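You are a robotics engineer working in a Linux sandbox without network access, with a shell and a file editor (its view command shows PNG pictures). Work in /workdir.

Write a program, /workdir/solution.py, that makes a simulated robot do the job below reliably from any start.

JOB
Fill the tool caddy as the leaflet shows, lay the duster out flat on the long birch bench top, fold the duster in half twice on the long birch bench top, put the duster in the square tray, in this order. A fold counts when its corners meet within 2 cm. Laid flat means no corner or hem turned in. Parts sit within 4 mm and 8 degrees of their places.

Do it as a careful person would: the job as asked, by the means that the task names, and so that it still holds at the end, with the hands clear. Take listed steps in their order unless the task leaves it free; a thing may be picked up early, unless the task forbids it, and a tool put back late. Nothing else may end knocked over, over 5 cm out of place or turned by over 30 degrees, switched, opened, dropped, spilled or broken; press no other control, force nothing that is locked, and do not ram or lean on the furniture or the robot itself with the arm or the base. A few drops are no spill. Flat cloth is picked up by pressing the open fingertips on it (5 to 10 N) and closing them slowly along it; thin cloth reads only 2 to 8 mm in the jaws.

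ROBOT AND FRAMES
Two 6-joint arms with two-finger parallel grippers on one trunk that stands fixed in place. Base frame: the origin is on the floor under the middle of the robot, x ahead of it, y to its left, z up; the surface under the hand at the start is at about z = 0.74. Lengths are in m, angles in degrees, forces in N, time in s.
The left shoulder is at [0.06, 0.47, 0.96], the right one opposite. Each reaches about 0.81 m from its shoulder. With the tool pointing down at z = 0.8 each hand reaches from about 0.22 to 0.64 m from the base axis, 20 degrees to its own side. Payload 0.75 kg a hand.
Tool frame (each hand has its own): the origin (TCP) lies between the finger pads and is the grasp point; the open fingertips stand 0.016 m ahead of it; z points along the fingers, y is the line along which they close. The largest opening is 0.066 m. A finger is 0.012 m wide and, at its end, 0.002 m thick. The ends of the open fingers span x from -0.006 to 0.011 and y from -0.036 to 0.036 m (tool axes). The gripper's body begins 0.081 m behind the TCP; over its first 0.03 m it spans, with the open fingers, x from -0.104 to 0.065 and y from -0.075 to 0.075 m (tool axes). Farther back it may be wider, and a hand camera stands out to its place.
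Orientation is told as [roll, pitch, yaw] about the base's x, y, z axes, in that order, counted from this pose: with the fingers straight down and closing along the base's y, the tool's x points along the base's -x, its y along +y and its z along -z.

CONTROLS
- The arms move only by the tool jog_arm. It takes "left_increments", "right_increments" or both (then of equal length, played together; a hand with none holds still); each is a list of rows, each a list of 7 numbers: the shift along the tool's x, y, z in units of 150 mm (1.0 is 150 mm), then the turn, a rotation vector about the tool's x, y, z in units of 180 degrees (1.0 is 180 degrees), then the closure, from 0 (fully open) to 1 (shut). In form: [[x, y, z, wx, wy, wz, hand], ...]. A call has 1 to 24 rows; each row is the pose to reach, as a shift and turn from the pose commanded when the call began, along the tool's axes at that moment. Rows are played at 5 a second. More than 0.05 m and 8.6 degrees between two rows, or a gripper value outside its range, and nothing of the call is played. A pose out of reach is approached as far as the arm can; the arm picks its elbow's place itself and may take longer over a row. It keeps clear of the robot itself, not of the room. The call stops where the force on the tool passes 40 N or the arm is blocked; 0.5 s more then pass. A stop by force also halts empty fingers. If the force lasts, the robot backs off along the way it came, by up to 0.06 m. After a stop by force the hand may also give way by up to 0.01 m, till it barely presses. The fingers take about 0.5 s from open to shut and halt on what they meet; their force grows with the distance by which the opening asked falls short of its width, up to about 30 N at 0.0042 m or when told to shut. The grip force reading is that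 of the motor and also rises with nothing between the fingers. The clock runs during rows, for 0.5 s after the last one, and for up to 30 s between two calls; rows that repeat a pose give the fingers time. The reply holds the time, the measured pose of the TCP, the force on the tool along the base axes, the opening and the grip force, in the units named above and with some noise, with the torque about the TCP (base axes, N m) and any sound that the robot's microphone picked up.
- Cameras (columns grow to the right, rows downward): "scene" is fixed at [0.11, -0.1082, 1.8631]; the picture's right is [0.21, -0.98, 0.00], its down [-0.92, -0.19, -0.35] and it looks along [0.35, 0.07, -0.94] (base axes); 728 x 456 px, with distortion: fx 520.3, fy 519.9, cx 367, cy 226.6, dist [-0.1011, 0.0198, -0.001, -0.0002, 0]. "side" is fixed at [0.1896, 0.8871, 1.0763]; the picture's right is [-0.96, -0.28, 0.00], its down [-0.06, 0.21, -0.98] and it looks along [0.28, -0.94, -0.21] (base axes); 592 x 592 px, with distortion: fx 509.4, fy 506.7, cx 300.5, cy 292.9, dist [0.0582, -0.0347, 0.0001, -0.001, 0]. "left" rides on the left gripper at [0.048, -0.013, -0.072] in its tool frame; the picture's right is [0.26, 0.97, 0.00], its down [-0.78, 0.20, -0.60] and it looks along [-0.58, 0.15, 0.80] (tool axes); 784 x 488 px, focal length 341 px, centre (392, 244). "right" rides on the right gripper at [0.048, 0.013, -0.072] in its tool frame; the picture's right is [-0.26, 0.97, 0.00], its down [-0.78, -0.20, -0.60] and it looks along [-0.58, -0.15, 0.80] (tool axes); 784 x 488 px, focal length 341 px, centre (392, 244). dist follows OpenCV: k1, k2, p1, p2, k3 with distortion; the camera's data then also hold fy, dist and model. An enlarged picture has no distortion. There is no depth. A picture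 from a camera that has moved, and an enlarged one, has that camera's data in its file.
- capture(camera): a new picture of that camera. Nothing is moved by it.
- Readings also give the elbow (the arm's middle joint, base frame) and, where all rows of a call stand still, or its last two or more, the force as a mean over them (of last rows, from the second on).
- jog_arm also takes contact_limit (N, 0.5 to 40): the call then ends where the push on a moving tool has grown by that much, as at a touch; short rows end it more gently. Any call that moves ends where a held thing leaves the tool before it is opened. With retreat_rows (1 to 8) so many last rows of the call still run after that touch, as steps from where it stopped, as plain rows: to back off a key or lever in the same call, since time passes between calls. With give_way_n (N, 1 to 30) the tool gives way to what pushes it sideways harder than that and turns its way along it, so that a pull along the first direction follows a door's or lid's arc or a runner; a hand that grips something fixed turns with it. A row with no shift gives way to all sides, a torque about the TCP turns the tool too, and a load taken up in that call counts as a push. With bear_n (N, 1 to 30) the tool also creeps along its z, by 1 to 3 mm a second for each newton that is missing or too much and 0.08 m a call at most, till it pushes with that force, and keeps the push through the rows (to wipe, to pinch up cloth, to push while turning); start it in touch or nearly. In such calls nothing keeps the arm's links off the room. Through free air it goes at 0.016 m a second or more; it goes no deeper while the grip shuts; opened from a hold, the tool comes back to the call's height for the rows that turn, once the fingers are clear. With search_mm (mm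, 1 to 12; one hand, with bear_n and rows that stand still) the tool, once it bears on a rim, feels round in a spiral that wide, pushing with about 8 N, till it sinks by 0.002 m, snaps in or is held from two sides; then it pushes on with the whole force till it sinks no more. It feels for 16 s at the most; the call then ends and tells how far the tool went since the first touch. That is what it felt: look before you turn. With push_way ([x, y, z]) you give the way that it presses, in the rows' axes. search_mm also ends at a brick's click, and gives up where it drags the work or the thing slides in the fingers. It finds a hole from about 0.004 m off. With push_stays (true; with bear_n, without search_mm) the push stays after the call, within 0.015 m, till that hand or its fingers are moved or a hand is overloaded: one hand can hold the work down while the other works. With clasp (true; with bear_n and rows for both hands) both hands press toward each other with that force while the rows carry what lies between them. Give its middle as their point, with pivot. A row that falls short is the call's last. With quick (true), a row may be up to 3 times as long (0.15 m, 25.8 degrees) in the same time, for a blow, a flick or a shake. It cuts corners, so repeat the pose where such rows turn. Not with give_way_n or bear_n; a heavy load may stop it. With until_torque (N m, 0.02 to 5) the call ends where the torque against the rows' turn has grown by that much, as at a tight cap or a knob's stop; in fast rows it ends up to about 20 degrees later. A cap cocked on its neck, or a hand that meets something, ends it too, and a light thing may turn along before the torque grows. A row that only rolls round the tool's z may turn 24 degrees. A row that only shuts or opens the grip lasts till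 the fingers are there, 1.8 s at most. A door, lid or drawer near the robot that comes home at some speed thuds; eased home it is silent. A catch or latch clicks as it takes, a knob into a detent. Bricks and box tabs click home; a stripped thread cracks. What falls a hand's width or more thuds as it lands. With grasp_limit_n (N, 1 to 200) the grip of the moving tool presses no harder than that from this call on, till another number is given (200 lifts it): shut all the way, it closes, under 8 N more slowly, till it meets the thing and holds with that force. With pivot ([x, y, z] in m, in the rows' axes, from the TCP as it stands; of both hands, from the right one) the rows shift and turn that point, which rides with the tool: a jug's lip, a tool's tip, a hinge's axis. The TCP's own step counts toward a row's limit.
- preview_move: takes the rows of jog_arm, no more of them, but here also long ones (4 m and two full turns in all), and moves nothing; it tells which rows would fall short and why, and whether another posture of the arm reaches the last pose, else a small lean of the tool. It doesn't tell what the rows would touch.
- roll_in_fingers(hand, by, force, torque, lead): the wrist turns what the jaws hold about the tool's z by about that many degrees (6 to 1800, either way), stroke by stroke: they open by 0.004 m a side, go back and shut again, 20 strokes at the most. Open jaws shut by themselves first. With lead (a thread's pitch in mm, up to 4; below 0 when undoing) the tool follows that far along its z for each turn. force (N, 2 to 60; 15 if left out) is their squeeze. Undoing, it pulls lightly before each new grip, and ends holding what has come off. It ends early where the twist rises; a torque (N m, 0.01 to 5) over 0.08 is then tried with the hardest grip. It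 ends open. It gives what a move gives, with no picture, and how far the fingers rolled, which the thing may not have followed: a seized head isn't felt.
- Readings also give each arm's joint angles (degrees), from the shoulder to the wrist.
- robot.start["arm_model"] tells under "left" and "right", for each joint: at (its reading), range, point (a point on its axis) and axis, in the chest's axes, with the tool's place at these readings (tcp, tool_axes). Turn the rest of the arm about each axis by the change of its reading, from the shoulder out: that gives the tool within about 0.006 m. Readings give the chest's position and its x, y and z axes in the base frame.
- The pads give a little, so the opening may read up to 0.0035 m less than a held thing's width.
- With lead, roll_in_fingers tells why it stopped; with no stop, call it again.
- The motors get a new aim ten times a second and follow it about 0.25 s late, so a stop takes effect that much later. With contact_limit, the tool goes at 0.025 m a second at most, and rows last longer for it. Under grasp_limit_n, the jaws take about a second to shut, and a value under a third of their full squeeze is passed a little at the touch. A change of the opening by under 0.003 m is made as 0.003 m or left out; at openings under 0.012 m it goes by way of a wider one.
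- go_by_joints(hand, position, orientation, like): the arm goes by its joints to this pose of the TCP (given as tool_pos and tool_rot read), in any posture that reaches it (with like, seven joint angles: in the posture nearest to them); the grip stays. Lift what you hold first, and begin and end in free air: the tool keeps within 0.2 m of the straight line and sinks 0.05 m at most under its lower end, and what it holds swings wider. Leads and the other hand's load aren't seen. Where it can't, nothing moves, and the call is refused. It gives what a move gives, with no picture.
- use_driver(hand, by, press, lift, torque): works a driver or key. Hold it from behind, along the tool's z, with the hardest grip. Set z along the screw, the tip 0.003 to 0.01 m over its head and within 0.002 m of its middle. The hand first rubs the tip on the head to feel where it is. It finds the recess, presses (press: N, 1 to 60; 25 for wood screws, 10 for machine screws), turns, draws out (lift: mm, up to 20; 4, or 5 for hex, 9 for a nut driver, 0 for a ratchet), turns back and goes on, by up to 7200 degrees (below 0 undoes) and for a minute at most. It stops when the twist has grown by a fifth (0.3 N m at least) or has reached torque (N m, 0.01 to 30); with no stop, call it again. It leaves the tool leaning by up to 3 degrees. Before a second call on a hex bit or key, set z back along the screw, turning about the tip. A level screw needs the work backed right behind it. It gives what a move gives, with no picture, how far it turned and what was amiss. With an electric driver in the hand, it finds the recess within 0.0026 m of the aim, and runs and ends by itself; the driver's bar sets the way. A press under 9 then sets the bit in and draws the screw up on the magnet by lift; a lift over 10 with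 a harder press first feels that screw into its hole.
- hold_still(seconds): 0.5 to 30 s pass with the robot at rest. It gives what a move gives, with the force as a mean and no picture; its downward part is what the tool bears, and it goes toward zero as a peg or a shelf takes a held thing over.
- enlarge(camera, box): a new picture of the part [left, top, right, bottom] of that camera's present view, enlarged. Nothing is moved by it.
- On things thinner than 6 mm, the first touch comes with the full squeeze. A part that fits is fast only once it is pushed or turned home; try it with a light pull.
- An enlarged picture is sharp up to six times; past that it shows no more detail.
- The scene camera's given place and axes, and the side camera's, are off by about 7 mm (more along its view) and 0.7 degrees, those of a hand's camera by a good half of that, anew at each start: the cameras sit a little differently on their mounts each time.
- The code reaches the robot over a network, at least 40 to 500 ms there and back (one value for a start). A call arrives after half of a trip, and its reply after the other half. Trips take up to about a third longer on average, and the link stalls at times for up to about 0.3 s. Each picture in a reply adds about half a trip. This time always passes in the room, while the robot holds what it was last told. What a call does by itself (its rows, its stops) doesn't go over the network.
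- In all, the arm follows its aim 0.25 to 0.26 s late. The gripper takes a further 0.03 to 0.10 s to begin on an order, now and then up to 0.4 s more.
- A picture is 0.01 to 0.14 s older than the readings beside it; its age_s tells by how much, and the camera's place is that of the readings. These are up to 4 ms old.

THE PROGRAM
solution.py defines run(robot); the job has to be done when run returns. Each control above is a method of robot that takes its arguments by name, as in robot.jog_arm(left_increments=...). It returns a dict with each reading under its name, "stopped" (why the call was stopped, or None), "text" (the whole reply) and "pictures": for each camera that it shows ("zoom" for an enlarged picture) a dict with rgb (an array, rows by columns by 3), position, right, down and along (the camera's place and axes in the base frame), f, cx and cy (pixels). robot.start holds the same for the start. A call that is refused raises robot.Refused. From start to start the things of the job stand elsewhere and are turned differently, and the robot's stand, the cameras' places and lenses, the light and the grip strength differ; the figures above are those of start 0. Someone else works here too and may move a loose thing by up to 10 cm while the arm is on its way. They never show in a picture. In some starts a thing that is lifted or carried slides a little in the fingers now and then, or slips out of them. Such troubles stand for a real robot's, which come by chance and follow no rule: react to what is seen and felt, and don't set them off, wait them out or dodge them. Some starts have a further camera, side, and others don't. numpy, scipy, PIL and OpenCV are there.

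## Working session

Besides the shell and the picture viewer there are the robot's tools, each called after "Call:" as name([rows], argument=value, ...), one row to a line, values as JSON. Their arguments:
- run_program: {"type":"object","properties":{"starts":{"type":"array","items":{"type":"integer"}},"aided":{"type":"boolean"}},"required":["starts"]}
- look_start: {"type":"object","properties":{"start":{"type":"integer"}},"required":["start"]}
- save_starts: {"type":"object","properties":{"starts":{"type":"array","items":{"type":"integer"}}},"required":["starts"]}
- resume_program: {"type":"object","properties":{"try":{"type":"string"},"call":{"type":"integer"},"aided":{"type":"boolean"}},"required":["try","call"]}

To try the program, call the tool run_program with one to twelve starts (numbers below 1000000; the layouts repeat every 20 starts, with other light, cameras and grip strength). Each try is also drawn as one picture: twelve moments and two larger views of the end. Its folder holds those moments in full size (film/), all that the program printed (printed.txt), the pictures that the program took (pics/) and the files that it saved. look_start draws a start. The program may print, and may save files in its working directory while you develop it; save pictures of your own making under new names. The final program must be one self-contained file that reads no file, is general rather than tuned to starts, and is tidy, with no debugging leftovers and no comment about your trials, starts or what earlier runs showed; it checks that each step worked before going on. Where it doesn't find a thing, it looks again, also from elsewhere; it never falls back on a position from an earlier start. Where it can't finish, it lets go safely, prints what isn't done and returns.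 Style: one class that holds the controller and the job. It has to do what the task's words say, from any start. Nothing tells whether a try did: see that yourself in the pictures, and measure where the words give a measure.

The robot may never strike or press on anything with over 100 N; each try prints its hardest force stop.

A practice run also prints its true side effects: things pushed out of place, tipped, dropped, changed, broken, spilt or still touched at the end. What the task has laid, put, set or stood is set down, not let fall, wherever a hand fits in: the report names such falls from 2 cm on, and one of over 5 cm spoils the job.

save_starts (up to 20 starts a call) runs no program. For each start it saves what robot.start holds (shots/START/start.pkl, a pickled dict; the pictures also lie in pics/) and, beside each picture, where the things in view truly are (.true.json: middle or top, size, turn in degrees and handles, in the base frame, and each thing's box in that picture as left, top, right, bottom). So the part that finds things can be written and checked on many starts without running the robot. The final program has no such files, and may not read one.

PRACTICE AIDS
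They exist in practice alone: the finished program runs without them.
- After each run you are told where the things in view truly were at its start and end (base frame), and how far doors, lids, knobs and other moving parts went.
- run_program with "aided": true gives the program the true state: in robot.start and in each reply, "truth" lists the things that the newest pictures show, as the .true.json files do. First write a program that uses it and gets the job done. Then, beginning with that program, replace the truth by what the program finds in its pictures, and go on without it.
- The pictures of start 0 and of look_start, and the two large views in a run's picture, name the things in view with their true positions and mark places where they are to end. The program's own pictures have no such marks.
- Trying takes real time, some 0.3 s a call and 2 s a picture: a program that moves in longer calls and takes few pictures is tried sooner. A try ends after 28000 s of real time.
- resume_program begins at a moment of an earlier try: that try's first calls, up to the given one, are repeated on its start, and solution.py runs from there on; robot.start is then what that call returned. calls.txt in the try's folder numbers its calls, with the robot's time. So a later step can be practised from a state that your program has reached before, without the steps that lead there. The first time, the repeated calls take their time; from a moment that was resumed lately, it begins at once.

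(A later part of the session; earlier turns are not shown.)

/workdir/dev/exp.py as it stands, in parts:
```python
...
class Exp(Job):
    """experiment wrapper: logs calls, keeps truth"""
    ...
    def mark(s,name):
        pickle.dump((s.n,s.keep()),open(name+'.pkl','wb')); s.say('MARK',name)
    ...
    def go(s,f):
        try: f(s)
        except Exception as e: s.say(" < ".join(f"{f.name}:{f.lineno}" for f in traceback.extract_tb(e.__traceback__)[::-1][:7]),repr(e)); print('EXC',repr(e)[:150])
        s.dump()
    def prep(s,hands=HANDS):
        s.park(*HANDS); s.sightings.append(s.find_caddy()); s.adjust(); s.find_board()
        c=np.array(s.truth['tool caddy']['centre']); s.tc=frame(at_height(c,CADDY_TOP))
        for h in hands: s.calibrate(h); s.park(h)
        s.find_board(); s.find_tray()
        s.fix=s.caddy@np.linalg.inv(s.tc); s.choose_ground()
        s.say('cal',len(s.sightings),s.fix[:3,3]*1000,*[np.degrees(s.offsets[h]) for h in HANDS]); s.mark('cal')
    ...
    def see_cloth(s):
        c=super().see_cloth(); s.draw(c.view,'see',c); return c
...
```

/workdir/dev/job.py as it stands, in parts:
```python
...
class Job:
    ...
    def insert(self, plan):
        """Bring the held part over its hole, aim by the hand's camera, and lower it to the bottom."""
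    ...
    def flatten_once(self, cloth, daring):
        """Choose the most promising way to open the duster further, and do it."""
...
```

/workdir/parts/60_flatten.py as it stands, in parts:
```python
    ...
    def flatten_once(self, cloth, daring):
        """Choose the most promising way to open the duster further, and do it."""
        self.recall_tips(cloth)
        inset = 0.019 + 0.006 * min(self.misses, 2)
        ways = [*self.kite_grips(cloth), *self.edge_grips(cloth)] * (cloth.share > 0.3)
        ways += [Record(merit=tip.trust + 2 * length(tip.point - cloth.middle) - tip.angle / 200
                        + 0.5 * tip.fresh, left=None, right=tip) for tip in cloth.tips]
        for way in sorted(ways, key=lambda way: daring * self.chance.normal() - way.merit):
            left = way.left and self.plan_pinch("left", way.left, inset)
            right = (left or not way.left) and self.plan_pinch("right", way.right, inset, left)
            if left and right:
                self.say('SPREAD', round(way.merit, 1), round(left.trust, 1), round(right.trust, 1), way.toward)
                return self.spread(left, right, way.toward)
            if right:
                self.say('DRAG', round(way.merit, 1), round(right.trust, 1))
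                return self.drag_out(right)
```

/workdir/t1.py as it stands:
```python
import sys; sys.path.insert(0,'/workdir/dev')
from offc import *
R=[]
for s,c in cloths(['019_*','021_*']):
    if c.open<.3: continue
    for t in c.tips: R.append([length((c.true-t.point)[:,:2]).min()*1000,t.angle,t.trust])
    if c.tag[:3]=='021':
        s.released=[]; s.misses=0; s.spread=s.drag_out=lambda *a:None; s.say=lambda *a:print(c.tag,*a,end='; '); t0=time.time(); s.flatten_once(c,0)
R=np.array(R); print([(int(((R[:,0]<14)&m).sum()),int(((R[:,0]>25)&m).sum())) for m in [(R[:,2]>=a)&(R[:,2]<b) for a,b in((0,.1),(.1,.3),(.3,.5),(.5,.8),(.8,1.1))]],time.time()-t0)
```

```bash
cd /workdir && cat parts/20_camera.py parts/30_parts.py parts/40_caddy.py
```

```text
    # ---- Cameras and calibration ----

    def view(self, camera, picture):
        """A picture together with the calibrated pose of its camera."""
        left, _, right = np.linalg.svd(np.c_[picture["right"], picture["down"], picture["along"]])
        view = Record(camera=camera, rgb=picture["rgb"], shades=shades(picture["rgb"]) - self.casts[camera],
                      blurred={},
                      given=frame(picture["position"], left @ right), bend=picture.get("dist"),
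                      focal=np.array([picture["f"], picture.get("fy", picture["f"])]),
                      centre=np.array([picture["cx"], picture["cy"]]),
                      joints=self.read_joints(camera) if camera in HANDS else None)
        if camera in HANDS:
            view.on_tool = np.linalg.inv(self.forward(camera, view.joints)) @ view.given
        view.pose = self.camera_pose(view)
        return view

    def camera_pose(self, view):
        mount = nudge(self.mounts[view.camera])
        if view.camera in HANDS:
            tool = self.forward(view.camera, view.joints + self.offsets[view.camera])
            return tool @ view.on_tool @ mount
        given = (self.scene or view).given
        return given @ mount @ np.linalg.inv(given) @ view.given

    def look(self, hand):
        return self.view(hand, self.call("capture", camera=hand)["pictures"][hand])

    def look_down(self, low, high):
        """An enlarged scene picture of the bench between two corners."""
        corners = [(x, y, z) for x in (low[0], high[0]) for y in (low[1], high[1])
                   for z in (BENCH, BENCH + 0.09)]
        size = self.scene.rgb.shape[1::-1]
        pixels = np.clip(project(self.scene, corners, self.camera_pose(self.scene)), 0, size)
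        box = np.r_[pixels.min(0), pixels.max(0)].astype(int).tolist()
        return self.view("scene", self.call("enlarge", camera="scene", box=box)["pictures"]["zoom"])

    def search_caddy(self, view, low, high, yaws, leeway):
        """Seek the pattern of rings and dark holes on the level of the caddy's top.

        Tells how well it matches, the caddy's pose, and where each ring was seen.
        """
        cell = 0.0015
        grid = ground(low, high, CADDY_TOP, cell)
        plan = sample(view.shades, project(view, grid))
        plan = np.where(np.isnan(plan), np.float32([*WOOD, 5.0]), plan)
        dark = cv2.filter2D(plan[..., 2], -1, annulus(0.020, 0.024, cell) - annulus(0, 0.009, cell))
        marks = {name: 0.15 * np.clip(dark, 0, 0.8) for name in HOLES}
        for name, (radius, tint) in RINGS.items():
            tinted = plan[..., :2] @ np.float32(np.array(tint) / np.dot(tint, tint))
            ridge = annulus(radius - 0.0015, radius + 0.0015, cell)
            sides = (annulus(radius + 0.004, radius + 0.007, cell), annulus(0, radius - 0.004, cell))
            marks[name] = marks[name] + np.minimum(*[cv2.filter2D(tinted, -1, ridge - side)
                                                     for side in sides]).clip(0, 0.3)
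        width = 2 * round(leeway / cell) + 1
        spread = {name: cv2.dilate(mark, np.ones((width, width))) + 0.1 * mark
                  for name, mark in marks.items()}
        best = (-1.0, None)
        for yaw in yaws:
            steps = {name: np.round(turn([0, 0, yaw])[:2, :2] @ hole / cell).astype(int)
                     for name, hole in HOLES.items()}
            total = sum(np.roll(spread[name], -step, (0, 1)) for name, step in steps.items())
            if total.max() > best[0]:
                middle = np.unravel_index(total.argmax(), total.shape)
                best = (total.max(), frame(grid[middle], turn([0, 0, yaw])))
        seen = {}
        for name in RINGS:
            near = length(grid - self.hole(name, best[1])) < 1.5 * leeway + 0.002
            if near.any() and marks[name][near].max() > 0.15:
                seen[name] = grid[near][marks[name][near].argmax()]
        return best[0], best[1], seen

    def hole(self, name, caddy=None):
        return carry(self.caddy if caddy is None else caddy, (*HOLES[name], 0))

    def fit_rings(self, view, rough=None, doubt=(0.03, 0.1)):
        """Where the caddy's rings say that the camera is; None if too little of them shows."""
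        spokes = np.tile(circle(36), (len(RINGS), 1)) @ self.caddy[:3, :3].T
        points = np.concatenate([self.hole(name) + radius * spokes[:36]
                                 for name, (radius, _) in RINGS.items()])
        tints = np.repeat([tint for _, tint in RINGS.values()], 36, 0)
        rows = np.arange(len(points))
        change = np.zeros(6)
        if rough:
            middles = np.array([self.hole(name) for name in rough])
            pixels = project(view, list(rough.values()))
            change = least_squares(lambda six: np.r_[
                (project(view, middles, view.pose @ nudge(six)) - pixels).ravel(),
                six[:3] / 0.008, six[3:] / 0.05], change, loss="soft_l1", f_scale=2).x
        for span in (0.005, 0.004, 0.003, 0.003):
            pose = view.pose @ nudge(change)
            radii = np.r_[np.linspace(-span, span, 25), span + 0.0005, span + 0.001]
            pixels = project(view, points[:, None] + radii[:, None] * spokes[:, None], pose)
            colours = sample(view.shades, pixels)[..., :2]
            wood = colours[:, 24:].mean(1)
            colours = np.nan_to_num(colours[:, :25] - wood[:, None])
            share = (colours * tints[:, None]).sum(-1) / (tints ** 2).sum(-1)[:, None]
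            peak = share.max(1)
            ridge = np.clip(share - 0.5 * peak[:, None], 0, None)
            stray = length(colours[rows, share.argmax(1)] - peak[:, None] * tints)
            good = ((peak > 0.25) & (stray < 0.35 * peak + 0.05) & (ridge[:, 0] + ridge[:, -1] == 0)
                    & (length(wood - WOOD) < 0.33) & (length(np.ptp(pixels, axis=1)) > 3))
            if good.sum() < (24 if doubt[0] > 0.01 else 9):
                return None
            found = (ridge[good, :, None] * pixels[good, :25]).sum(1) / ridge[good].sum(1)[:, None]
            along = (project(view, points + 0.001 * np.cross(UP, spokes), pose)
                     - project(view, points, pose))[good]
            across = unit(along[:, ::-1] * [-1, 1])
            fit = least_squares(lambda six: np.r_[
                ((project(view, points[good], view.pose @ nudge(six)) - found) * across).sum(1),
                0.3 * six / np.repeat(doubt, 3)], change, loss="soft_l1", f_scale=0.3)
            change = fit.x
        if np.median(np.abs(fit.fun)) > 0.6:
            return None
        return Record(view=view, rings=good.reshape(len(RINGS), -1).sum(1),
                      pose=np.linalg.inv(self.caddy) @ view.pose @ nudge(change),
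                      spread=0.09 * np.linalg.inv(fit.jac.T @ fit.jac))

    def adjust(self):
        """Fit joint offsets, camera mounts and the caddy's place to all sightings of its rings."""
        play = np.diag(np.repeat([0.0007, 0.002], 3) ** 2)
        weights = [np.linalg.cholesky(np.linalg.inv(
            seen.spread + play * (1 if seen.view.camera in HANDS else 0.01))).T
            for seen in self.sightings]
        doubt = np.r_[np.tile(DEGREE * np.array([1.2, 1.2, 1.2, 3, 3, 3]), 2),
                      np.tile(np.repeat([0.003, 0.005], 3), 2),
                      [0.006, 0.006, 0.01, 0.01, 0.01, 0.01], [1, 1, 1]]

        def misses(values):
            self.offsets = dict(zip(HANDS, values[:12].reshape(2, 6)))
            self.mounts = dict(zip(HANDS + ("scene",), values[12:30].reshape(3, 6)))
            self.caddy = frame(at_height(values[30:], CADDY_TOP), turn(values[32] * UP))
            return np.concatenate([values / doubt] + [
                weight @ difference(self.caddy @ seen.pose, self.camera_pose(seen.view))
                for seen, weight in zip(self.sightings, weights)])

        values = np.concatenate([*self.offsets.values(), *self.mounts.values(),
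                                 self.caddy[:2, 3], [heading(self.caddy[:, 0])]])
        fit = least_squares(misses, values, loss="soft_l1", f_scale=2, x_scale=np.minimum(doubt, 0.02),
                            ftol=1e-4)
        return misses(fit.x)[len(doubt):].reshape(-1, 6)

    def find_caddy(self):
        """Find the caddy in the scene camera's picture, and tell what was seen of its rings."""
        low, high = (0.2, -0.6), (0.72, 0.6)
        for _ in range(3):
            view = self.look_down(low, high)
            _, caddy, _ = self.search_caddy(view, low, high, np.arange(0, 360, 4) * DEGREE, 0.002)
            near = caddy[:2, 3] - 0.12, caddy[:2, 3] + 0.12
            view = self.look_down(*near)
            _, self.caddy, rough = self.search_caddy(
                view, *near, heading(caddy[:, 0]) + np.arange(-6, 7) * DEGREE, 0.002)
            seen = self.fit_rings(view, rough)
            if seen and (seen.rings > 8).sum() >= 3:
                return seen
        raise RuntimeError("the caddy was not found")

    def balance(self, view):
        """Take the colour cast out of a camera's pictures, going by the grey board."""
        points = carry(self.board, ground(-0.45 * BOARD, 0.45 * BOARD, 0, 0.005))
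        colours = sample(view.shades, project(view, points)).reshape(-1, 3)
        grey = colours[(length(colours[:, :2] - GREY) < 0.2) & (colours[:, 2] > 4.5), :2]
        if len(grey) > 100:
            self.casts[view.camera][:2] += np.median(grey, 0) - GREY

    def find_rectangle(self, view, low, high, size, height, yaws):
        """The pose of a grey or bluish rectangle on the wooden bench; None if there is none."""
        cell = 0.0025
        grid = ground(low, high, height, cell)
        colours = sample(view.shades, project(view, grid))
        bluish = colours[..., 1] - colours[..., 0]
        bluish = np.nan_to_num(np.clip((bluish - np.nanpercentile(bluish, 35) - 0.25) / 0.1, -1, 1))
        offsets = np.moveaxis(np.mgrid[-85:86, -85:86], 0, -1) * cell
        best = (0.9, None)
        for yaw in yaws:
            out = (np.abs(offsets @ turn(yaw * UP)[:2, :2]) - size[:2] / 2).max(-1)
            inner, outer = (out < 0) & (out > -0.012), (out > 0) & (out < 0.012)
            scores = cv2.filter2D(bluish, -1, np.float32(inner / inner.sum() - outer / outer.sum()),
                                  borderType=cv2.BORDER_CONSTANT)
            if scores.max() > best[0]:
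                best = (scores.max(), frame(grid.reshape(-1, 3)[scores.argmax()], turn(yaw * UP)))
        return best[1]

    def find_board(self):
        low, high = self.caddy[:2, 3] - 0.33, self.caddy[:2, 3] + (0.2, 0.33)
        for _ in range(3):
            view = self.look_down(low, high)
            self.board = self.find_rectangle(view, low, high, BOARD - 0.01, BOARD_TOP,
                                             heading(self.caddy[:, 0]) + np.arange(-12, 13) * DEGREE)
            if self.board is not None:
                return self.balance(view)
        raise RuntimeError("the caddy's board was not found")

    def find_tray(self):
        low, high = (0.15, -0.85), (0.75, self.board[1, 3] - 0.15)
        for _ in range(3):
            self.tray = self.find_rectangle(self.look_down(low, high), low, high, TRAY, BENCH + 0.02,
                                            np.arange(-45, 45, 1.5) * DEGREE)
            if self.tray is not None:
                return
        raise RuntimeError("the tray was not found")

    def viewpoint(self, hand, target, axes, distance):
        """The tool pose with these axes from which its camera sees a target above the fingers."""
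        sight = unit(np.array([-0.27, -0.12 * SIDE[hand], 0.95]))
        return frame(target - axes @ (distance * sight + HAND_CAMERA), axes)

    def calibration_poses(self, hand, count):
        """Poses that see the caddy steeply from within reach and differ as much as they can."""
        middle = self.caddy[:3, 3]
        poses = [self.viewpoint(hand, middle, pointing(*DEGREE * np.array(angles)), distance)
                 for *angles, distance in product(SIDE[hand] * np.arange(-40, 121, 20),
                                                  range(-9, 45, 6), (-18, 0, 18), (0.21, 0.25, 0.3))]
        poses = [pose for pose in poses if pose[2, 3] > 0.895 and self.slack(hand, pose) > 0.03
                 and carry(pose, (-0.12, 0, -0.11))[0] < middle[0] + 0.16]
        slants = np.arccos([unit(carry(pose, HAND_CAMERA) - middle)[2] for pose in poses])
        poses = [pose for pose, slant in zip(poses, slants)
                 if slant < max(40 * DEGREE, slants.min() + 14 * DEGREE)]
        joints = np.array([self.inverse(hand, pose) for pose in poses]) * [2, 2, 1, 2, 2, 0.7]
        chosen = [length(joints - joints.mean(0)).argmin()]
        while len(chosen) < min(count, len(poses)):
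            chosen.append(length(joints[:, None] - joints[chosen]).min(1).argmax())
        chosen[1:7] = sorted(chosen[1:7], key=lambda index: joints[index, 5])
        return [poses[index] for index in chosen]

    def calibrate(self, hand):
        """Learn the arm's joint offsets and its camera's mount by looking at the caddy."""
        count = 0
        for pose in self.calibration_poses(hand, 16):
            self.move({hand: self.route(hand, pose, 0.9)})
            view = self.look(hand)
            seen = self.fit_rings(view) if count > 2 else None
            if not seen:
                middle = self.caddy[:2, 3]
                yaws = heading(self.caddy[:, 0]) + np.arange(-12, 13, 2) * DEGREE
                *_, rough = self.search_caddy(view, middle - 0.16, middle + 0.16, yaws, 0.005)
                seen = self.fit_rings(view, rough) if len(rough) >= 3 else None
            if seen and (seen.rings > 8).sum() >= 3:
                self.sightings.append(seen)
                self.adjust()
                count += 1
                if count == 1:
                    self.balance(view)
            if count == 7:
                break
        if count < 3:
            raise RuntimeError(f"the {hand} hand's camera did not see the caddy")

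    # ---- Seeing the parts ----

    def match(self, view, name, poses, blur):
        """For each pose, how well the part's silhouette and colour changes lie on edges of a picture."""
        if blur not in view.blurred:
            view.blurred[blur] = cv2.GaussianBlur(view.shades, (0, 0), 0.7 * blur)
        shape = self.shapes[name]
        eyes = np.einsum("ki,kij->kj", view.pose[:3, 3] - poses[:, :3, 3], poses[:, :3, :3])
        front = eyes @ shape.normals.T > (shape.middles * shape.normals).sum(1)
        which, border = np.nonzero(front[:, shape.own] & np.where(front[:, shape.beyond], shape.differ,
                                                                 shape.convex))
        points = shape.ends[border] @ poses[which, :3, :3].transpose(0, 2, 1) + poses[which, None, :3, 3]
        sunk = points[:, 0, 2] < self.floor(poses[:, :3, 3])[which] - 0.004
        ends = project(view, points)
        along = ends[:, 1] - ends[:, 0]
< truncated lines 263-271 >
... :2]) / 0.45, 1) ** 2
        weights = length(along) * np.where(shape.differ[border], aslant[which] + 0.01, 1) * ~sunk
        return (np.bincount(which, weights * fits * contrast / (contrast + 0.15), len(poses))
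                / (np.bincount(which, weights, len(poses)) + 1e-6))

    def refine(self, view, name, pose, pivot, doubt, rounds):
        """Improve a part's pose by a random search within six doubts, told in the frame `pivot`."""
        scale = view.focal[0] / length(view.pose[:3, 3] - pose[:3, 3])
        inside = np.linalg.inv(pivot) @ pose
        best, spread = np.zeros(6), np.eye(6)
        for left in range(rounds - 1, -1, -1):
            blur = int(np.clip(scale * max(doubt[:3]) * (left / rounds) ** 2, 1, 10))
            trials = self.chance.multivariate_normal(best, spread, 64)
            poses = pivot @ np.array([nudge(trial * doubt) for trial in trials]) @ inside
            scores = self.match(view, name, poses, blur) - 0.002 * length(trials) ** 2
            steps = trials[np.argsort(-scores)[:10]] - best
            best, spread = best + steps.mean(0), 0.3 * spread + 0.07 * steps.T @ steps
        pose = pivot @ nudge(best * doubt) @ inside
        return Record(pose=pose, score=self.match(view, name, pose[None], 2)[0])

    def refine_resting(self, view, name, pose, shift, rounds=9):
        """Improve the pose of a part that can only slide and turn on what it rests on."""
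        angle = 0.09 if name == "dropper" or pose[2, 2] < 0.7 else 0.0
        return self.refine(view, name, pose, frame(carry(pose, 0.03 * UP)),
                           np.array([shift, shift, 0.0003, 0, 0, angle]), rounds)

    def locate(self, view, name, low, high, lying):
        """The best place for a standing or a lying part between two corners of a picture."""
        shape, dropper = self.shapes[name], name == "dropper"
        mark, material = (0.04, "teal") if name == "punch" else (0.06, name.split()[0])
        spots = ground(low, high, 0, 0.003).reshape(-1, 3)
        spots[:, 2] = self.floor(spots) + (shape.radius if lying else mark)
        fits = likeness(sample(view.shades, project(view, spots)), MATERIALS["white" if dropper else material])
        spots = spots[np.argsort(-fits)[:np.clip((fits > 0.4).sum(), 5, 2500)]]
        poses = np.array([frame(spot - mark * axes[:, 2], axes) for axes in [
            turn(yaw * DEGREE * UP) @ turn([0, -np.pi / 2 * lying, 0])
            for yaw in (range(0, 360, 15) if lying else range(0, 90, 15) if dropper else [0])]
            for spot in spots])
        blur = int(np.clip(0.0025 * view.focal[0] / length(view.pose[:3, 3] - spots[0]), 2, 10))
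        scores = np.concatenate([self.match(view, name, poses[first:first + 1000], blur)
                                 for first in range(0, len(poses), 1000)])
        found = []
        for _ in range(3):
            pose = poses[scores.argmax()]
            found.append(self.refine_resting(view, name, pose, 0.002))
            scores[length(poses[:, :3, 3] - pose[:3, 3]) < 0.015] = 0
        return max(found, key=lambda seen: seen.score)

    def seat(self, name):
        return frame(self.hole(name) - HOLE_DEPTH * UP, self.caddy[:3, :3])

    def seated(self, name):
        return name in self.parts and length(self.parts[name][:3, 3] - self.seat(name)[:3, 3]) < 0.006

    def find_part(self, view, name, low, high):
        """The part's pose: where it was last seen if it is still there, else wherever it shows best."""
        found = []
        if name in self.parts:
            pose = self.seat(name) if self.seated(name) else self.parts[name]
            found.append(self.refine_resting(view, name, pose, 0.002))
            found[0].score += 0.12
        if not found or found[0].score < 0.5:
            found += [self.locate(view, name, low, high, lying) for lying in (False, True)]
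        best = max(found, key=lambda seen: seen.score)
        return best.pose if best.score > 0.27 else None

    def survey(self):
        """Find the parts and the duster in the scene camera's picture, looking farther for lost ones."""
        self.park(*HANDS)
        lost = list(PARTS)
        for reach in ((0.19, 0.25), (0.25, 0.45), (0.3, 0.8)):
            low, high = self.board[:2, 3] - reach, self.board[:2, 3] + reach
            view = self.look_down(low, high)
            for name in list(lost):
                pose = self.find_part(view, name, low, high)
                if pose is not None:
                    self.parts[name] = pose
                    lost.remove(name)
            if not lost:
                break
        self.parts = {name: pose for name, pose in self.parts.items() if name not in lost}

    # ---- Filling the caddy ----

    def floor(self, points):
        """The height of the caddy, the board or the bench under points."""
        return np.select([(np.abs(carry(np.linalg.inv(pose), points)[..., :2]) < size[:2] / 2).all(-1)
                          for pose, size in ((self.caddy, CADDY), (self.board, BOARD + 0.01))],
                         [CADDY_TOP, BOARD_TOP], BENCH)

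    def gripper(self, width):
        """Points on the outside of the gripper, in the tool's frame."""
        fingers = [(x, side * (width / 2 + out), FINGERTIP - back)
                   for back in np.linspace(0, 0.07, 9) for side in (-1, 1)
                   for x in np.linspace(-0.004 - 0.35 * back, 0.007 + 0.3 * back, 3)
                   for out in (0, 0.001 + 0.36 * back)]
        rail = product((-0.024, 0.034), np.linspace(-0.08, 0.08, 9), (-0.068, -0.1))
        camera = product((0.04, 0.07), (-0.027, 0, 0.027), (-0.066, -0.098))
        motor = product((-0.12, -0.09, -0.06), (-0.025, 0, 0.025), (-0.09, -0.14))
        wrist = [0.055 * spoke - back * UP for spoke in circle(8) for back in (0.15, 0.24)]
        return np.array([*fingers, *rail, *camera, *motor, *wrist])

    def clearance(self, points, name=None):
        """How far sets of points stay from all that stands on the bench but the named part."""
        caddy, board, tray = (carry(np.linalg.inv(pose), points) for pose in (self.caddy, self.board, self.tray))
        heights = points[..., 2]
        gaps = [np.maximum((np.abs(caddy[..., :2]) - CADDY[:2] / 2).max(-1), heights - CADDY_TOP + 0.003),
                np.maximum((np.abs(board[..., :2]) - BOARD[:2] / 2).max(-1), heights - BOARD_TOP + 0.003),
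                np.maximum(np.abs(np.abs(tray[..., :2]).max(-1) - 0.111) - 0.005, heights - BENCH - TRAY[2]),
                heights - BENCH + 0.012, 0.165 - caddy[..., 0],
                np.maximum(points[..., 0] - 0.21, heights - 0.85)]
        for other, pose in self.parts.items():
            for height, radius, material in PARTS[other] * (other != name):
                middle = carry(pose, height * UP)
                gaps.append(np.maximum(
                    length(points[..., :2] - middle[:2]) - radius * (1.3 if material == "cream" else 1),
                    points[..., 2] - middle[2] - radius * length(pose[2, :2])))
        return np.min(gaps, axis=(0, -1))

    def best_stance(self, hand, name, poses, width):
        """Of some tool poses, the one that is most easily reached from above, and its cost."""
        easy = [(min(self.slack(hand, pose, shifted(pose, 0.07 * UP)), 0.25), pose) for pose in poses]
        easy = [(slack, pose) for slack, pose in easy if slack > 0.0]
        if not easy:
            return np.inf, None
        points = self.gripper(width)
        room = self.clearance(np.array([carry(pose, points) for _, pose in easy]), name)
        costs = [np.inf if gap < 0.001 else 4 * max(0.0, 1 - gap / 0.014) ** 2 + 2 * (1 - slack / 0.25) ** 2
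                 + 0.1 * self.inverse(hand, pose)[5] ** 2 for gap, (slack, pose) in zip(room, easy)]
        return min(costs), easy[np.argmin(costs)][1]

    def plan_transfer(self, name, goals, leans):
        """The best hand and grip for taking a part from where it is to one of some poses."""
        part, radius = self.parts[name], self.shapes[name].radius
        spins = [spin(angle * DEGREE) for angle in range(0, 360, 90 if name == "dropper" else 15)]
        lying = part[2, 2] < 0.7
        plans = []
        for hand, lean in product(HANDS, np.array(leans) * DEGREE):
            grip = frame(GRIP_HEIGHT * UP, pointing(0, lean))
            if lying:
                spare = radius - 0.005 - FINGERTIP * abs(np.sin(lean))
                grip = shifted(grip, [np.sign(lean) * min(0, spare), 0, -0.004])
            starts = [part @ turned @ grip for turned in ([spin(0), spin(np.pi)] if lying else spins)]
            cost, start = self.best_stance(hand, name, starts, 2 * radius + 0.016)
            if cost < np.inf:
                ends = [goal @ turned @ grip for goal in goals for turned in spins]
                more, end = self.best_stance(hand, name, ends, 2 * radius + 0.012)
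                if end is not None:
                    plans.append(Record(cost=cost + more + 5 * (abs(lean) - 0.17) ** 2, hand=hand, name=name,
                                        start=start, goal=end @ np.linalg.inv(start) @ part,
                                        width=2 * radius))
        return min((plan for plan in plans if plan.cost < np.inf), key=lambda plan: plan.cost, default=None)

    def free_spots(self, name):
        """Places on the board where a part can be stood clear of the others."""
        spots = carry(self.board, ground((-0.125, -0.1), (0.02, 0.101), 0, 0.04).reshape(-1, 3))
        room = self.clearance((spots + 0.012 * UP)[:, None], name)
        return [frame(spot) for spot in spots[room > 0.0175]]

    def holds(self, plan):
        return abs(self.opening(plan.hand) + 0.001 - plan.width) < 0.004

    def pick(self, plan):
        """Look at the part from just above, and take it if it is still as planned."""
        hand, name, part = plan.hand, plan.name, self.parts[plan.name]
        self.closure[hand] = 1 - (plan.width + 0.016) / FULL_OPENING
        over = shifted(plan.start, UP * (0.035 + (self.shapes[name].height - GRIP_HEIGHT) * part[2, 2]))
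        if self.travel({hand: self.eased(hand, over)}, 0.9):
            return False
        seen = self.refine_resting(self.look(hand), name, part, 0.004, 14)
        self.say('hover', name, round(seen.score, 2), difference(part, seen.pose) * 1000)
        if seen.score < 0.3 or length(seen.pose[:3, 3] - part[:3, 3]) > 0.012:
            return False
        start = seen.pose @ np.linalg.inv(part) @ plan.start
        self.move({hand: [shifted(start, UP * (self.pose(hand)[2, 3] - start[2, 3] - 0.01)),
                          shifted(start, 0.02 * UP)]}, stride=0.012)
        if self.lower(hand, np.zeros(3), start[:3, 3], 0.0012, 0.004) > 0.008:
            return False
        plan.held = np.linalg.inv(self.pose(hand)) @ seen.pose
        plan.held[1, 3] -= carry(plan.held, GRIP_HEIGHT * UP)[1]
        self.set_opening([hand], 0, 3, grasp_limit_n=22)
        return self.holds(plan)

    def see_held(self, plan):
        """Measure how the part sits in the fingers; gives the picture, or None if it is not seen there."""
        view, tool = self.look(plan.hand), self.pose(plan.hand)
        doubt = np.array([0.002, 0.0008, 0.002, 0.015, 0.05, 0.015])
        seen = self.refine(view, plan.name, tool @ plan.held, tool, doubt, 24)
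        held = np.linalg.inv(tool) @ seen.pose
        self.say('held', plan.name, round(seen.score, 2), difference(plan.held, held) * 1000)
        if seen.score < 0.2:
            return None
        plan.held = held
        return view

    def tool_for(self, plan, height):
        """The tool pose that holds the part upright, so high over its goal."""
        return shifted(plan.goal, height * UP) @ np.linalg.inv(plan.held)

    def insert(self, plan):
        """Bring the held part over its hole, aim by the hand's camera, and lower it to the bottom."""
        hand, name = plan.hand, plan.name
        self.move({hand: self.route(hand, self.tool_for(plan, HOLE_DEPTH + 0.025), 0.9)}, stride=0.025)
        for _ in range(6):
            self.move({hand: self.tool_for(plan, HOLE_DEPTH + 0.012)}, stride=0.008)
            view = self.holds(plan) and self.see_held(plan)
            if not view:
                return False
            rings = self.fit_rings(view, doubt=(0.002, 0.004))
            seat = self.seat(name)[:3, 3]
            if rings:
                seat = carry(view.pose @ np.linalg.inv(self.caddy @ rings.pose), seat)
            self.say('rings', rings and rings.rings, (seat - self.seat(name)[:3, 3]) * 1000)
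            plan.goal = frame(seat, plan.goal[:3, :3])
            miss = difference(plan.goal, self.pose(hand) @ plan.held)
            self.check('over', plan)
            if length(miss[:2]) > 0.006 or length(miss[3:]) > 2.5 * DEGREE:
                continue
            left = self.lower(hand, plan.held[:3, 3], seat, 0.0006, HOLE_DEPTH)
            self.check(f'lowered {left * 1000:.1f}', plan)
            if left < 0.008:
                return True
            self.move({hand: shifted(self.pose(hand), UP * (HOLE_DEPTH + 0.008 - left))}, stride=0.008)
        return False

    def release(self, plan):
        self.set_opening([plan.hand], plan.width + 0.012, 3)
        self.move({plan.hand: self.eased(plan.hand, shifted(self.pose(plan.hand), 0.065 * UP))}, stride=0.015)

    def stand(self, plan):
        """Stand the held part upright at the plan's goal."""
        hand = plan.hand
        self.move({hand: self.route(hand, self.tool_for(plan, 0.025), 0.9)}, stride=0.025)
        if self.holds(plan):
            self.check('stand', plan)
            self.lower(hand, plan.held[:3, 3], plan.goal[:3, 3] - 0.003 * UP, 0.003)
            self.check('stood', plan)

    def fit_part(self, name):
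        """One attempt to put a part in its hole, or else to stand it where it can be taken better."""
        plan = None
        if self.parts[name][2, 2] > 0.7:
            plan = self.plan_transfer(name, [self.seat(name)], range(0, 33, 4))
        direct = plan is not None
        plan = plan or self.plan_transfer(name, self.free_spots(name), [-65, -55, -45, 0, 20, 45, 55, 65])
        self.say('plan', name, direct, plan and (plan.hand, round(plan.cost, 1)))
        if plan is None:
            return
        if self.pick(plan):
            if not direct:
                self.stand(plan)
            elif not self.insert(plan) and self.holds(plan):
                plan.goal = self.parts[name]
                self.stand(plan)
            self.parts[name] = plan.goal
        self.release(plan)

    def fill_caddy(self):
        attempts = dict.fromkeys(PARTS, 0)
        while True:
            self.survey()
            due = [name for name in PARTS if name in self.parts and not self.seated(name)
                   and attempts[name] < 7]
            if not due:
                return
            attempts[due[0]] += 1
            self.fit_part(due[0])
```

```bash
cd /workdir && cat dev/exp.py dev/offc.py cl.py grid.py && sed -i 's/\* (cloth.share > 0.3)/if cloth.share > 0.3 else []/' parts/60_flatten.py && python build.py && python t1.py
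```

```text
import sys,time,pickle,traceback
from job import *
import job
np.set_printoptions(precision=1,suppress=True,linewidth=200)
class Exp(Job):
    """experiment wrapper: logs calls, keeps truth"""
    def __init__(s,robot,resume=None,closure=None):
        s.n=0; s.t0=time.time(); s.log=[]; s.truth={}; s.views=[]; s.note(robot.start)
        if resume is None:
            super().__init__(robot); s.sidepic=robot.start['pictures'].get('side'); return
        s.robot=robot; s.state=robot.start; s.restore(resume); s.sightings=[]; s.views=[None]
        if not hasattr(s,'sidepic'): s.sidepic=pickle.load(open(f"/workdir/shots/{resume.split('start')[1].split('/')[0]}/start.pkl",'rb'))['pictures']['side']
        s.pleats={}; s.released=getattr(s,'released',[]); s.misses=0; s.choose_ground()
        if 'left_tool_pos' not in s.state: s.call('hold_still',seconds=.5)
        for h in HANDS:
            s.lead[h]=np.zeros(6); s.lead[h][1:3]=s.strain(h); s.closure[h]=1. if s.opening(h)<.012 else 1-s.opening(h)/FULL_OPENING
    def note(s,r):
        if r.get('truth'):
            s.all=r['truth']
            for t in r['truth']: s.truth[t['name']]=t
    def call(s,control,**kw):
        r=super().call(control,**kw); s.n+=1; s.note(r)
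        s.log.append((control,kw,{k:v for k,v in r.items() if k not in('pictures','text')}))
        if r.get('stopped') and 'contact_limit' not in kw: s.say('STOP',r['stopped'])
        return r
    def view(s,camera,picture):
        v=super().view(camera,picture)
        s.views.append((s.n,{k:x for k,x in vars(v).items() if k not in('rgb','shades','blurred')},getattr(s,'all',None),s.state.get(camera+'_gripper_width'))); return v
    def say(s,*a):
        with open('out.txt','a') as f: print(f"[{s.n} {s.state['clock']:.0f}s {time.time()-s.t0:.0f}r]",*a,file=f)
    def keep(s):
        return {k:v for k,v in vars(s).items() if k not in('robot','state','log','views','n','t0','truth','all','sightings')}
    def mark(s,name):
        pickle.dump((s.n,s.keep()),open(name+'.pkl','wb')); s.say('MARK',name)
    def restore(s,path):
        n,d=pickle.load(open(path,'rb')); vars(s).update(d); s.n=n
    def dump(s): pickle.dump((s.log,s.views,s.keep()),open('log.pkl','wb'))
    def go(s,f):
        try: f(s)
        except Exception as e: s.say(" < ".join(f"{f.name}:{f.lineno}" for f in traceback.extract_tb(e.__traceback__)[::-1][:7]),repr(e)); print('EXC',repr(e)[:150])
        s.dump()
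    def prep(s,hands=HANDS):
        s.park(*HANDS); s.sightings.append(s.find_caddy()); s.adjust(); s.find_board()
        c=np.array(s.truth['tool caddy']['centre']); s.tc=frame(at_height(c,CADDY_TOP))
        for h in hands: s.calibrate(h); s.park(h)
        s.find_board(); s.find_tray()
        s.fix=s.caddy@np.linalg.inv(s.tc); s.choose_ground()
        s.say('cal',len(s.sightings),s.fix[:3,3]*1000,*[np.degrees(s.offsets[h]) for h in HANDS]); s.mark('cal')
    def check(s,tag,plan):
        ts=[t for t in s.all if any(k in t['name'] for k in('tube','dropper','punch'))]
        P=s.pose(plan.hand)@plan.held; mid=carry(P,s.shapes[plan.name].height/2*UP); t=min(ts,key=lambda t:length(np.array(t['centre'])-mid))
        hole=np.array(s.truth['tool caddy']['centre'])+turn(np.radians(s.truth['tool caddy']['yaw']+90)*UP)@[*HOLES[plan.name],0]; hole[2]=.759
        e=mid-plan.goal[:3,3]; tr=np.array(t['centre'])-hole
        s.say(tag,'foot',(P[:3,3]-plan.goal[:3,3])*1000,'est-true',(e-tr)*1000,'tilt',round(np.degrees(np.arccos(P[2,2])),1),t['tilt'],'yaw',t['yaw'],'F',s.state[plan.hand+'_wrist_force'])
    def survey(s):
        old=dict(s.parts); super().survey()
        T=parts_of(s.all,s.fix); s.say('survey',*[f"{n[:3]}:"+('LOST' if n not in s.parts else 'IN' if s.seated(n) else ('lie' if s.parts[n][2,2]<.7 else '')+(f"{length(carry(s.parts[n],.034*UP)-carry(T[n],.034*UP))*1000:.0f}" if n in T else '?')) for n in PARTS],s.truth['tool caddy']['centre'],s.truth['tool caddy']['yaw'])
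    def pinched(s,p):
        d=length(s.corners()-p.point); s.say('pinch',p.hand,'corner',d.argmin(),round(d.min()*1000),'lean',round(np.degrees(np.arccos(-p.pose[2,2]))),'w',round(s.opening(p.hand)*1000,1))
    def corners(s): return carry(s.fix,s.truth['duster']['own_corners'])
    def see_cloth(s):
        c=super().see_cloth(); s.draw(c.view,'see',c); return c
    def snap(s,tag=''):
        m=s.spot(.135,.135); v=s.look_down(m[:2]-.22,m[:2]+.22); s.draw(v,tag)
    def draw(s,v,tag,c=None):
        m=s.origin; lo,hi=m[:2]-(.04,.36),m[:2]+(.40,.03); g=ground(lo,hi,BENCH+.003,.001)[::-1,::-1]
        t=np.ascontiguousarray(np.nan_to_num(sample(v.rgb.astype(np.float32),project(v,g))).astype(np.uint8))
        px=lambda p:(int((g[0,0,1]-p[1])*1000),int((g[0,0,0]-p[0])*1000))
        if c:
            for q in c.tips: cv2.line(t,px(q.point),px(q.point+.016*q.inward),(0,0,255),1); cv2.putText(t,f'{q.angle:.0f}/{q.trust*10:.0f}',px(q.point-.012*q.inward),0,.45,(0,0,255),1)
        msg=[tag,c and round(c.share,2)]
        if 'duster' in s.truth:
            d=s.truth['duster']
            for i,p in enumerate(s.corners()): cv2.circle(t,px(p),2,(255,0,0),-1); cv2.putText(t,str(i),px(p-[.004,.004,0]),0,.5,(255,0,0),1)
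            msg+=['open',d['lies_open'],'top',d['top_z'],((s.corners()-m)*[1000,-1000,1000]).round().astype(int).tolist()]
        cv2.imwrite(f's{s.n:03d}_{tag}.png',t[:,:,::-1]); s.say(*msg)
    def rep(s,h,tag=''): s.say(tag,h,s.fingertip(h)*1000,'F',s.state[h+'_wrist_force'],'w',s.opening(h),s.state[h+'_finger_force'],s.state['stopped'])
    def side(s,tag=''):
        p=s.sidepic
        if p is None or not getattr(s,'sides',False): return
        from u import proj
        c=s.caddy[:3,3]; uv=proj(p,np.array([[x,c[1]-y,z] for x in (c[0]-.27,c[0]+.12) for y in (.28,.4) for z in (.73,1.17)]))
        box=np.clip(np.r_[uv.min(0),uv.max(0)],0,591).astype(int).tolist()
        r=s.robot.enlarge(camera='side',box=box); s.note(r); z=r['pictures']['zoom']['rgb']; s.n+=1; s.views.append(None)
        if 'duster' in s.truth: s.say('side',tag,((s.corners()-s.origin)*[1000,-1000,1000]).round().astype(int).tolist())
        k=440/max(z.shape); cv2.imwrite(f's{s.n:03d}_side_{tag}.png',cv2.resize(z,None,fx=k,fy=k,interpolation=cv2.INTER_AREA)[:,:,::-1])
COL=['black','blue','red','yellow']
def parts_of(ts,fix=np.eye(4)):
    out={}; tubes=[t for t in ts if t['name']=='parts tube']
    if len(tubes)<4: tubes=[]
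    for n,t in list(zip([c+' tube' for c in COL],tubes))+[(n,t) for t in ts for n in('dropper','punch') if n in t['name']]:
        R=turn([0,0,np.radians(t['yaw'])])
        if t['tilt']>45: R=np.array([[0,1,0],[0,0,-1],[-1,0,0.]])
        out[n]=fix@frame(np.array(t['centre'])-R[:,2]*t['size'][2]/2,R)
    return out
from off import *
class Off(Job):
    def __init__(s,keep): vars(s).update(keep); s.choose_ground()
    def park(s,*h): pass
    def look_down(s,*a): return s.v
    def say(s,*a): print(*a)
def cloths(pats):
    for pat in pats:
      for d in sorted(glob.glob(f'/workdir/runs/{pat}')):
        run=d.split('/')[-1]; vs,keep,log=runviews(run); s=Off(keep); ns={int(f.split('/s')[-1].split('_')[0]) for f in glob.glob(d+'/s*_see.png')}
        for v in vs:
            if v.n in ns and v.camera=='scene' and any(t['name']=='duster' for t in v.truth):
                v.shades=v.shades-s.casts['scene']; s.v=v; c=s.see_cloth(); t=thing(v.truth,'duster'); c.true=carry(s.fix,t['own_corners']); c.open=t['lies_open']; c.tag=f'{run[:3]}.{run[9:]}.{v.n}'
                yield s,c
import sys,glob,re
for d in sorted(glob.glob(f'/workdir/runs/{sys.argv[1]}_*'),key=lambda d:int(d.split('start')[1])):
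    o=d.split('start')[1]+':'
    for l in open(d+'/out.txt'):
        w=l.split('] ',1)[-1].split()
        if not w: continue
        if w[0]=='see': o+=f" |{w[3] if len(w)>3 else w[1]}|"
        elif w[0]=='pinch': o+=f" {w[1][0].upper()}{w[3]}:{w[4]}/{w[-1]}"
        elif w[0]=='STOP': o+=' LEFT' if 'left the tool' in l else ' FORCE' if 'force' in l else ' STOP'
        elif w[0].isupper() and w[0]!='MARK': o+=' '+w[0][:2]+'('+','.join(x[0] if x in('True','False') else x for x in w[1:])+')'
        elif 'Error' in l or 'Refused' in l: o+=' '+l[:200]
    print(o)
import sys,glob,cv2,numpy as np,os
# grid.py run scale [pattern] [starts,comma] [first:last]: one row per start, its sNNN pictures
run,sc=sys.argv[1],float(sys.argv[2]); pat=sys.argv[3] if len(sys.argv)>3 else 'see'
ds=sorted(glob.glob(f'/workdir/runs/{run}_*'),key=lambda d:int(d.split('start')[1]))
if len(sys.argv)>4 and sys.argv[4]: ds=[d for d in ds if d.split('start')[1] in sys.argv[4].split(',')]
sl=slice(*[int(x) if x else None for x in sys.argv[5].split(':')]) if len(sys.argv)>5 else slice(None)
rows=[]
for d in ds:
    ims=[]
    for f in sorted(glob.glob(f'{d}/s[0-9]*{pat}*.png'),key=lambda f:int(f.split('/s')[-1].split('_')[0]))[sl]:
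        im=cv2.resize(cv2.imread(f),None,fx=sc,fy=sc,interpolation=cv2.INTER_AREA); cv2.putText(im,d.split('start')[1]+' '+f.split('/')[-1][1:-4].replace('_see',''),(3,13),0,.45,(0,0,0),1,cv2.LINE_AA); ims.append(im)
    if ims: rows.append(ims)
if max(map(len,rows))<=3 and len(rows)>2: rows=[[r[i] for r in rows if i<len(r)] for i in range(max(map(len,rows)))]
h=max(i.shape[0] for r in rows for i in r); w=max(i.shape[1] for r in rows for i in r)
M=np.zeros((len(rows)*h,max(map(len,rows))*w,3),np.uint8)
for a,r in enumerate(rows):
    for b,i in enumerate(r): M[a*h:a*h+i.shape[0],b*w:b*w+i.shape[1]]=i
if os.path.exists('/workdir/v/a.png'): os.remove('/workdir/v/a.png')
cv2.imwrite('/workdir/v/a.png',M); print(M.shape)
1273 lines
021.1.49 DRAG 0.9 0.6; 021.1.70 DRAG 1.2 0.9; 021.1.97 DRAG 0.9 0.6; 021.1.109 DRAG 1.4 0.7; 021.1.122 SPREAD 1.7 0.7 0.0 True; 021.13.65 SPREAD 1.5 0.8 0.6 False; 021.13.77 SPREAD 1.7 0.7 0.0 True; 021.13.97 SPREAD 1.6 0.0 0.7 False; 021.13.115 SPREAD 1.8 0.0 0.8 False; 021.13.132 SPREAD 2.1 0.0 0.9 False; 021.15.54 SPREAD 1.7 0.7 0.0 True; 021.15.65 DRAG 0.6 0.0; 021.15.89 SPREAD 1.5 0.0 1.0 False; 021.15.108 DRAG 1.3 1.0; 021.19.51 DRAG 0.7 0.3; 021.19.77 SPREAD 1.6 0.0 0.7 False; 021.19.99 SPREAD 1.3 0.0 0.7 False; 021.19.118 SPREAD 2.0 0.0 1.0 False; 021.19.138 DRAG 0.6 0.0; 021.4.62 DRAG 0.8 0.0; 021.4.84 SPREAD 1.1 0.7 0.0 False; 021.4.101 SPREAD 1.5 0.0 0.8 False; 021.4.114 DRAG 0.7 0.3; 021.9.55 SPREAD 1.7 0.7 0.0 True; 021.9.67 DRAG 1.3 1.0; 021.9.81 SPREAD 1.5 0.0 0.9 False; 021.9.113 DRAG 1.3 0.7; [(65, 151), (12, 21), (8, 12), (20, 8), (27, 4)] 0.08775949478149414
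```

```bash
cd /workdir && cat > solution.py <<'E'
import sys; sys.path.insert(0,'/workdir/dev')
from exp import *
def main(s):
    s.prep()
    for i in range(7):
        c=s.see_cloth(); s.mark(f'it{i}')
        if c.share>.94: return
        s.flatten_once(c,0.1)
    s.see_cloth(); s.mark('it7')
def run(robot): Exp(robot).go(main)
E
```

```text
(no output)
```

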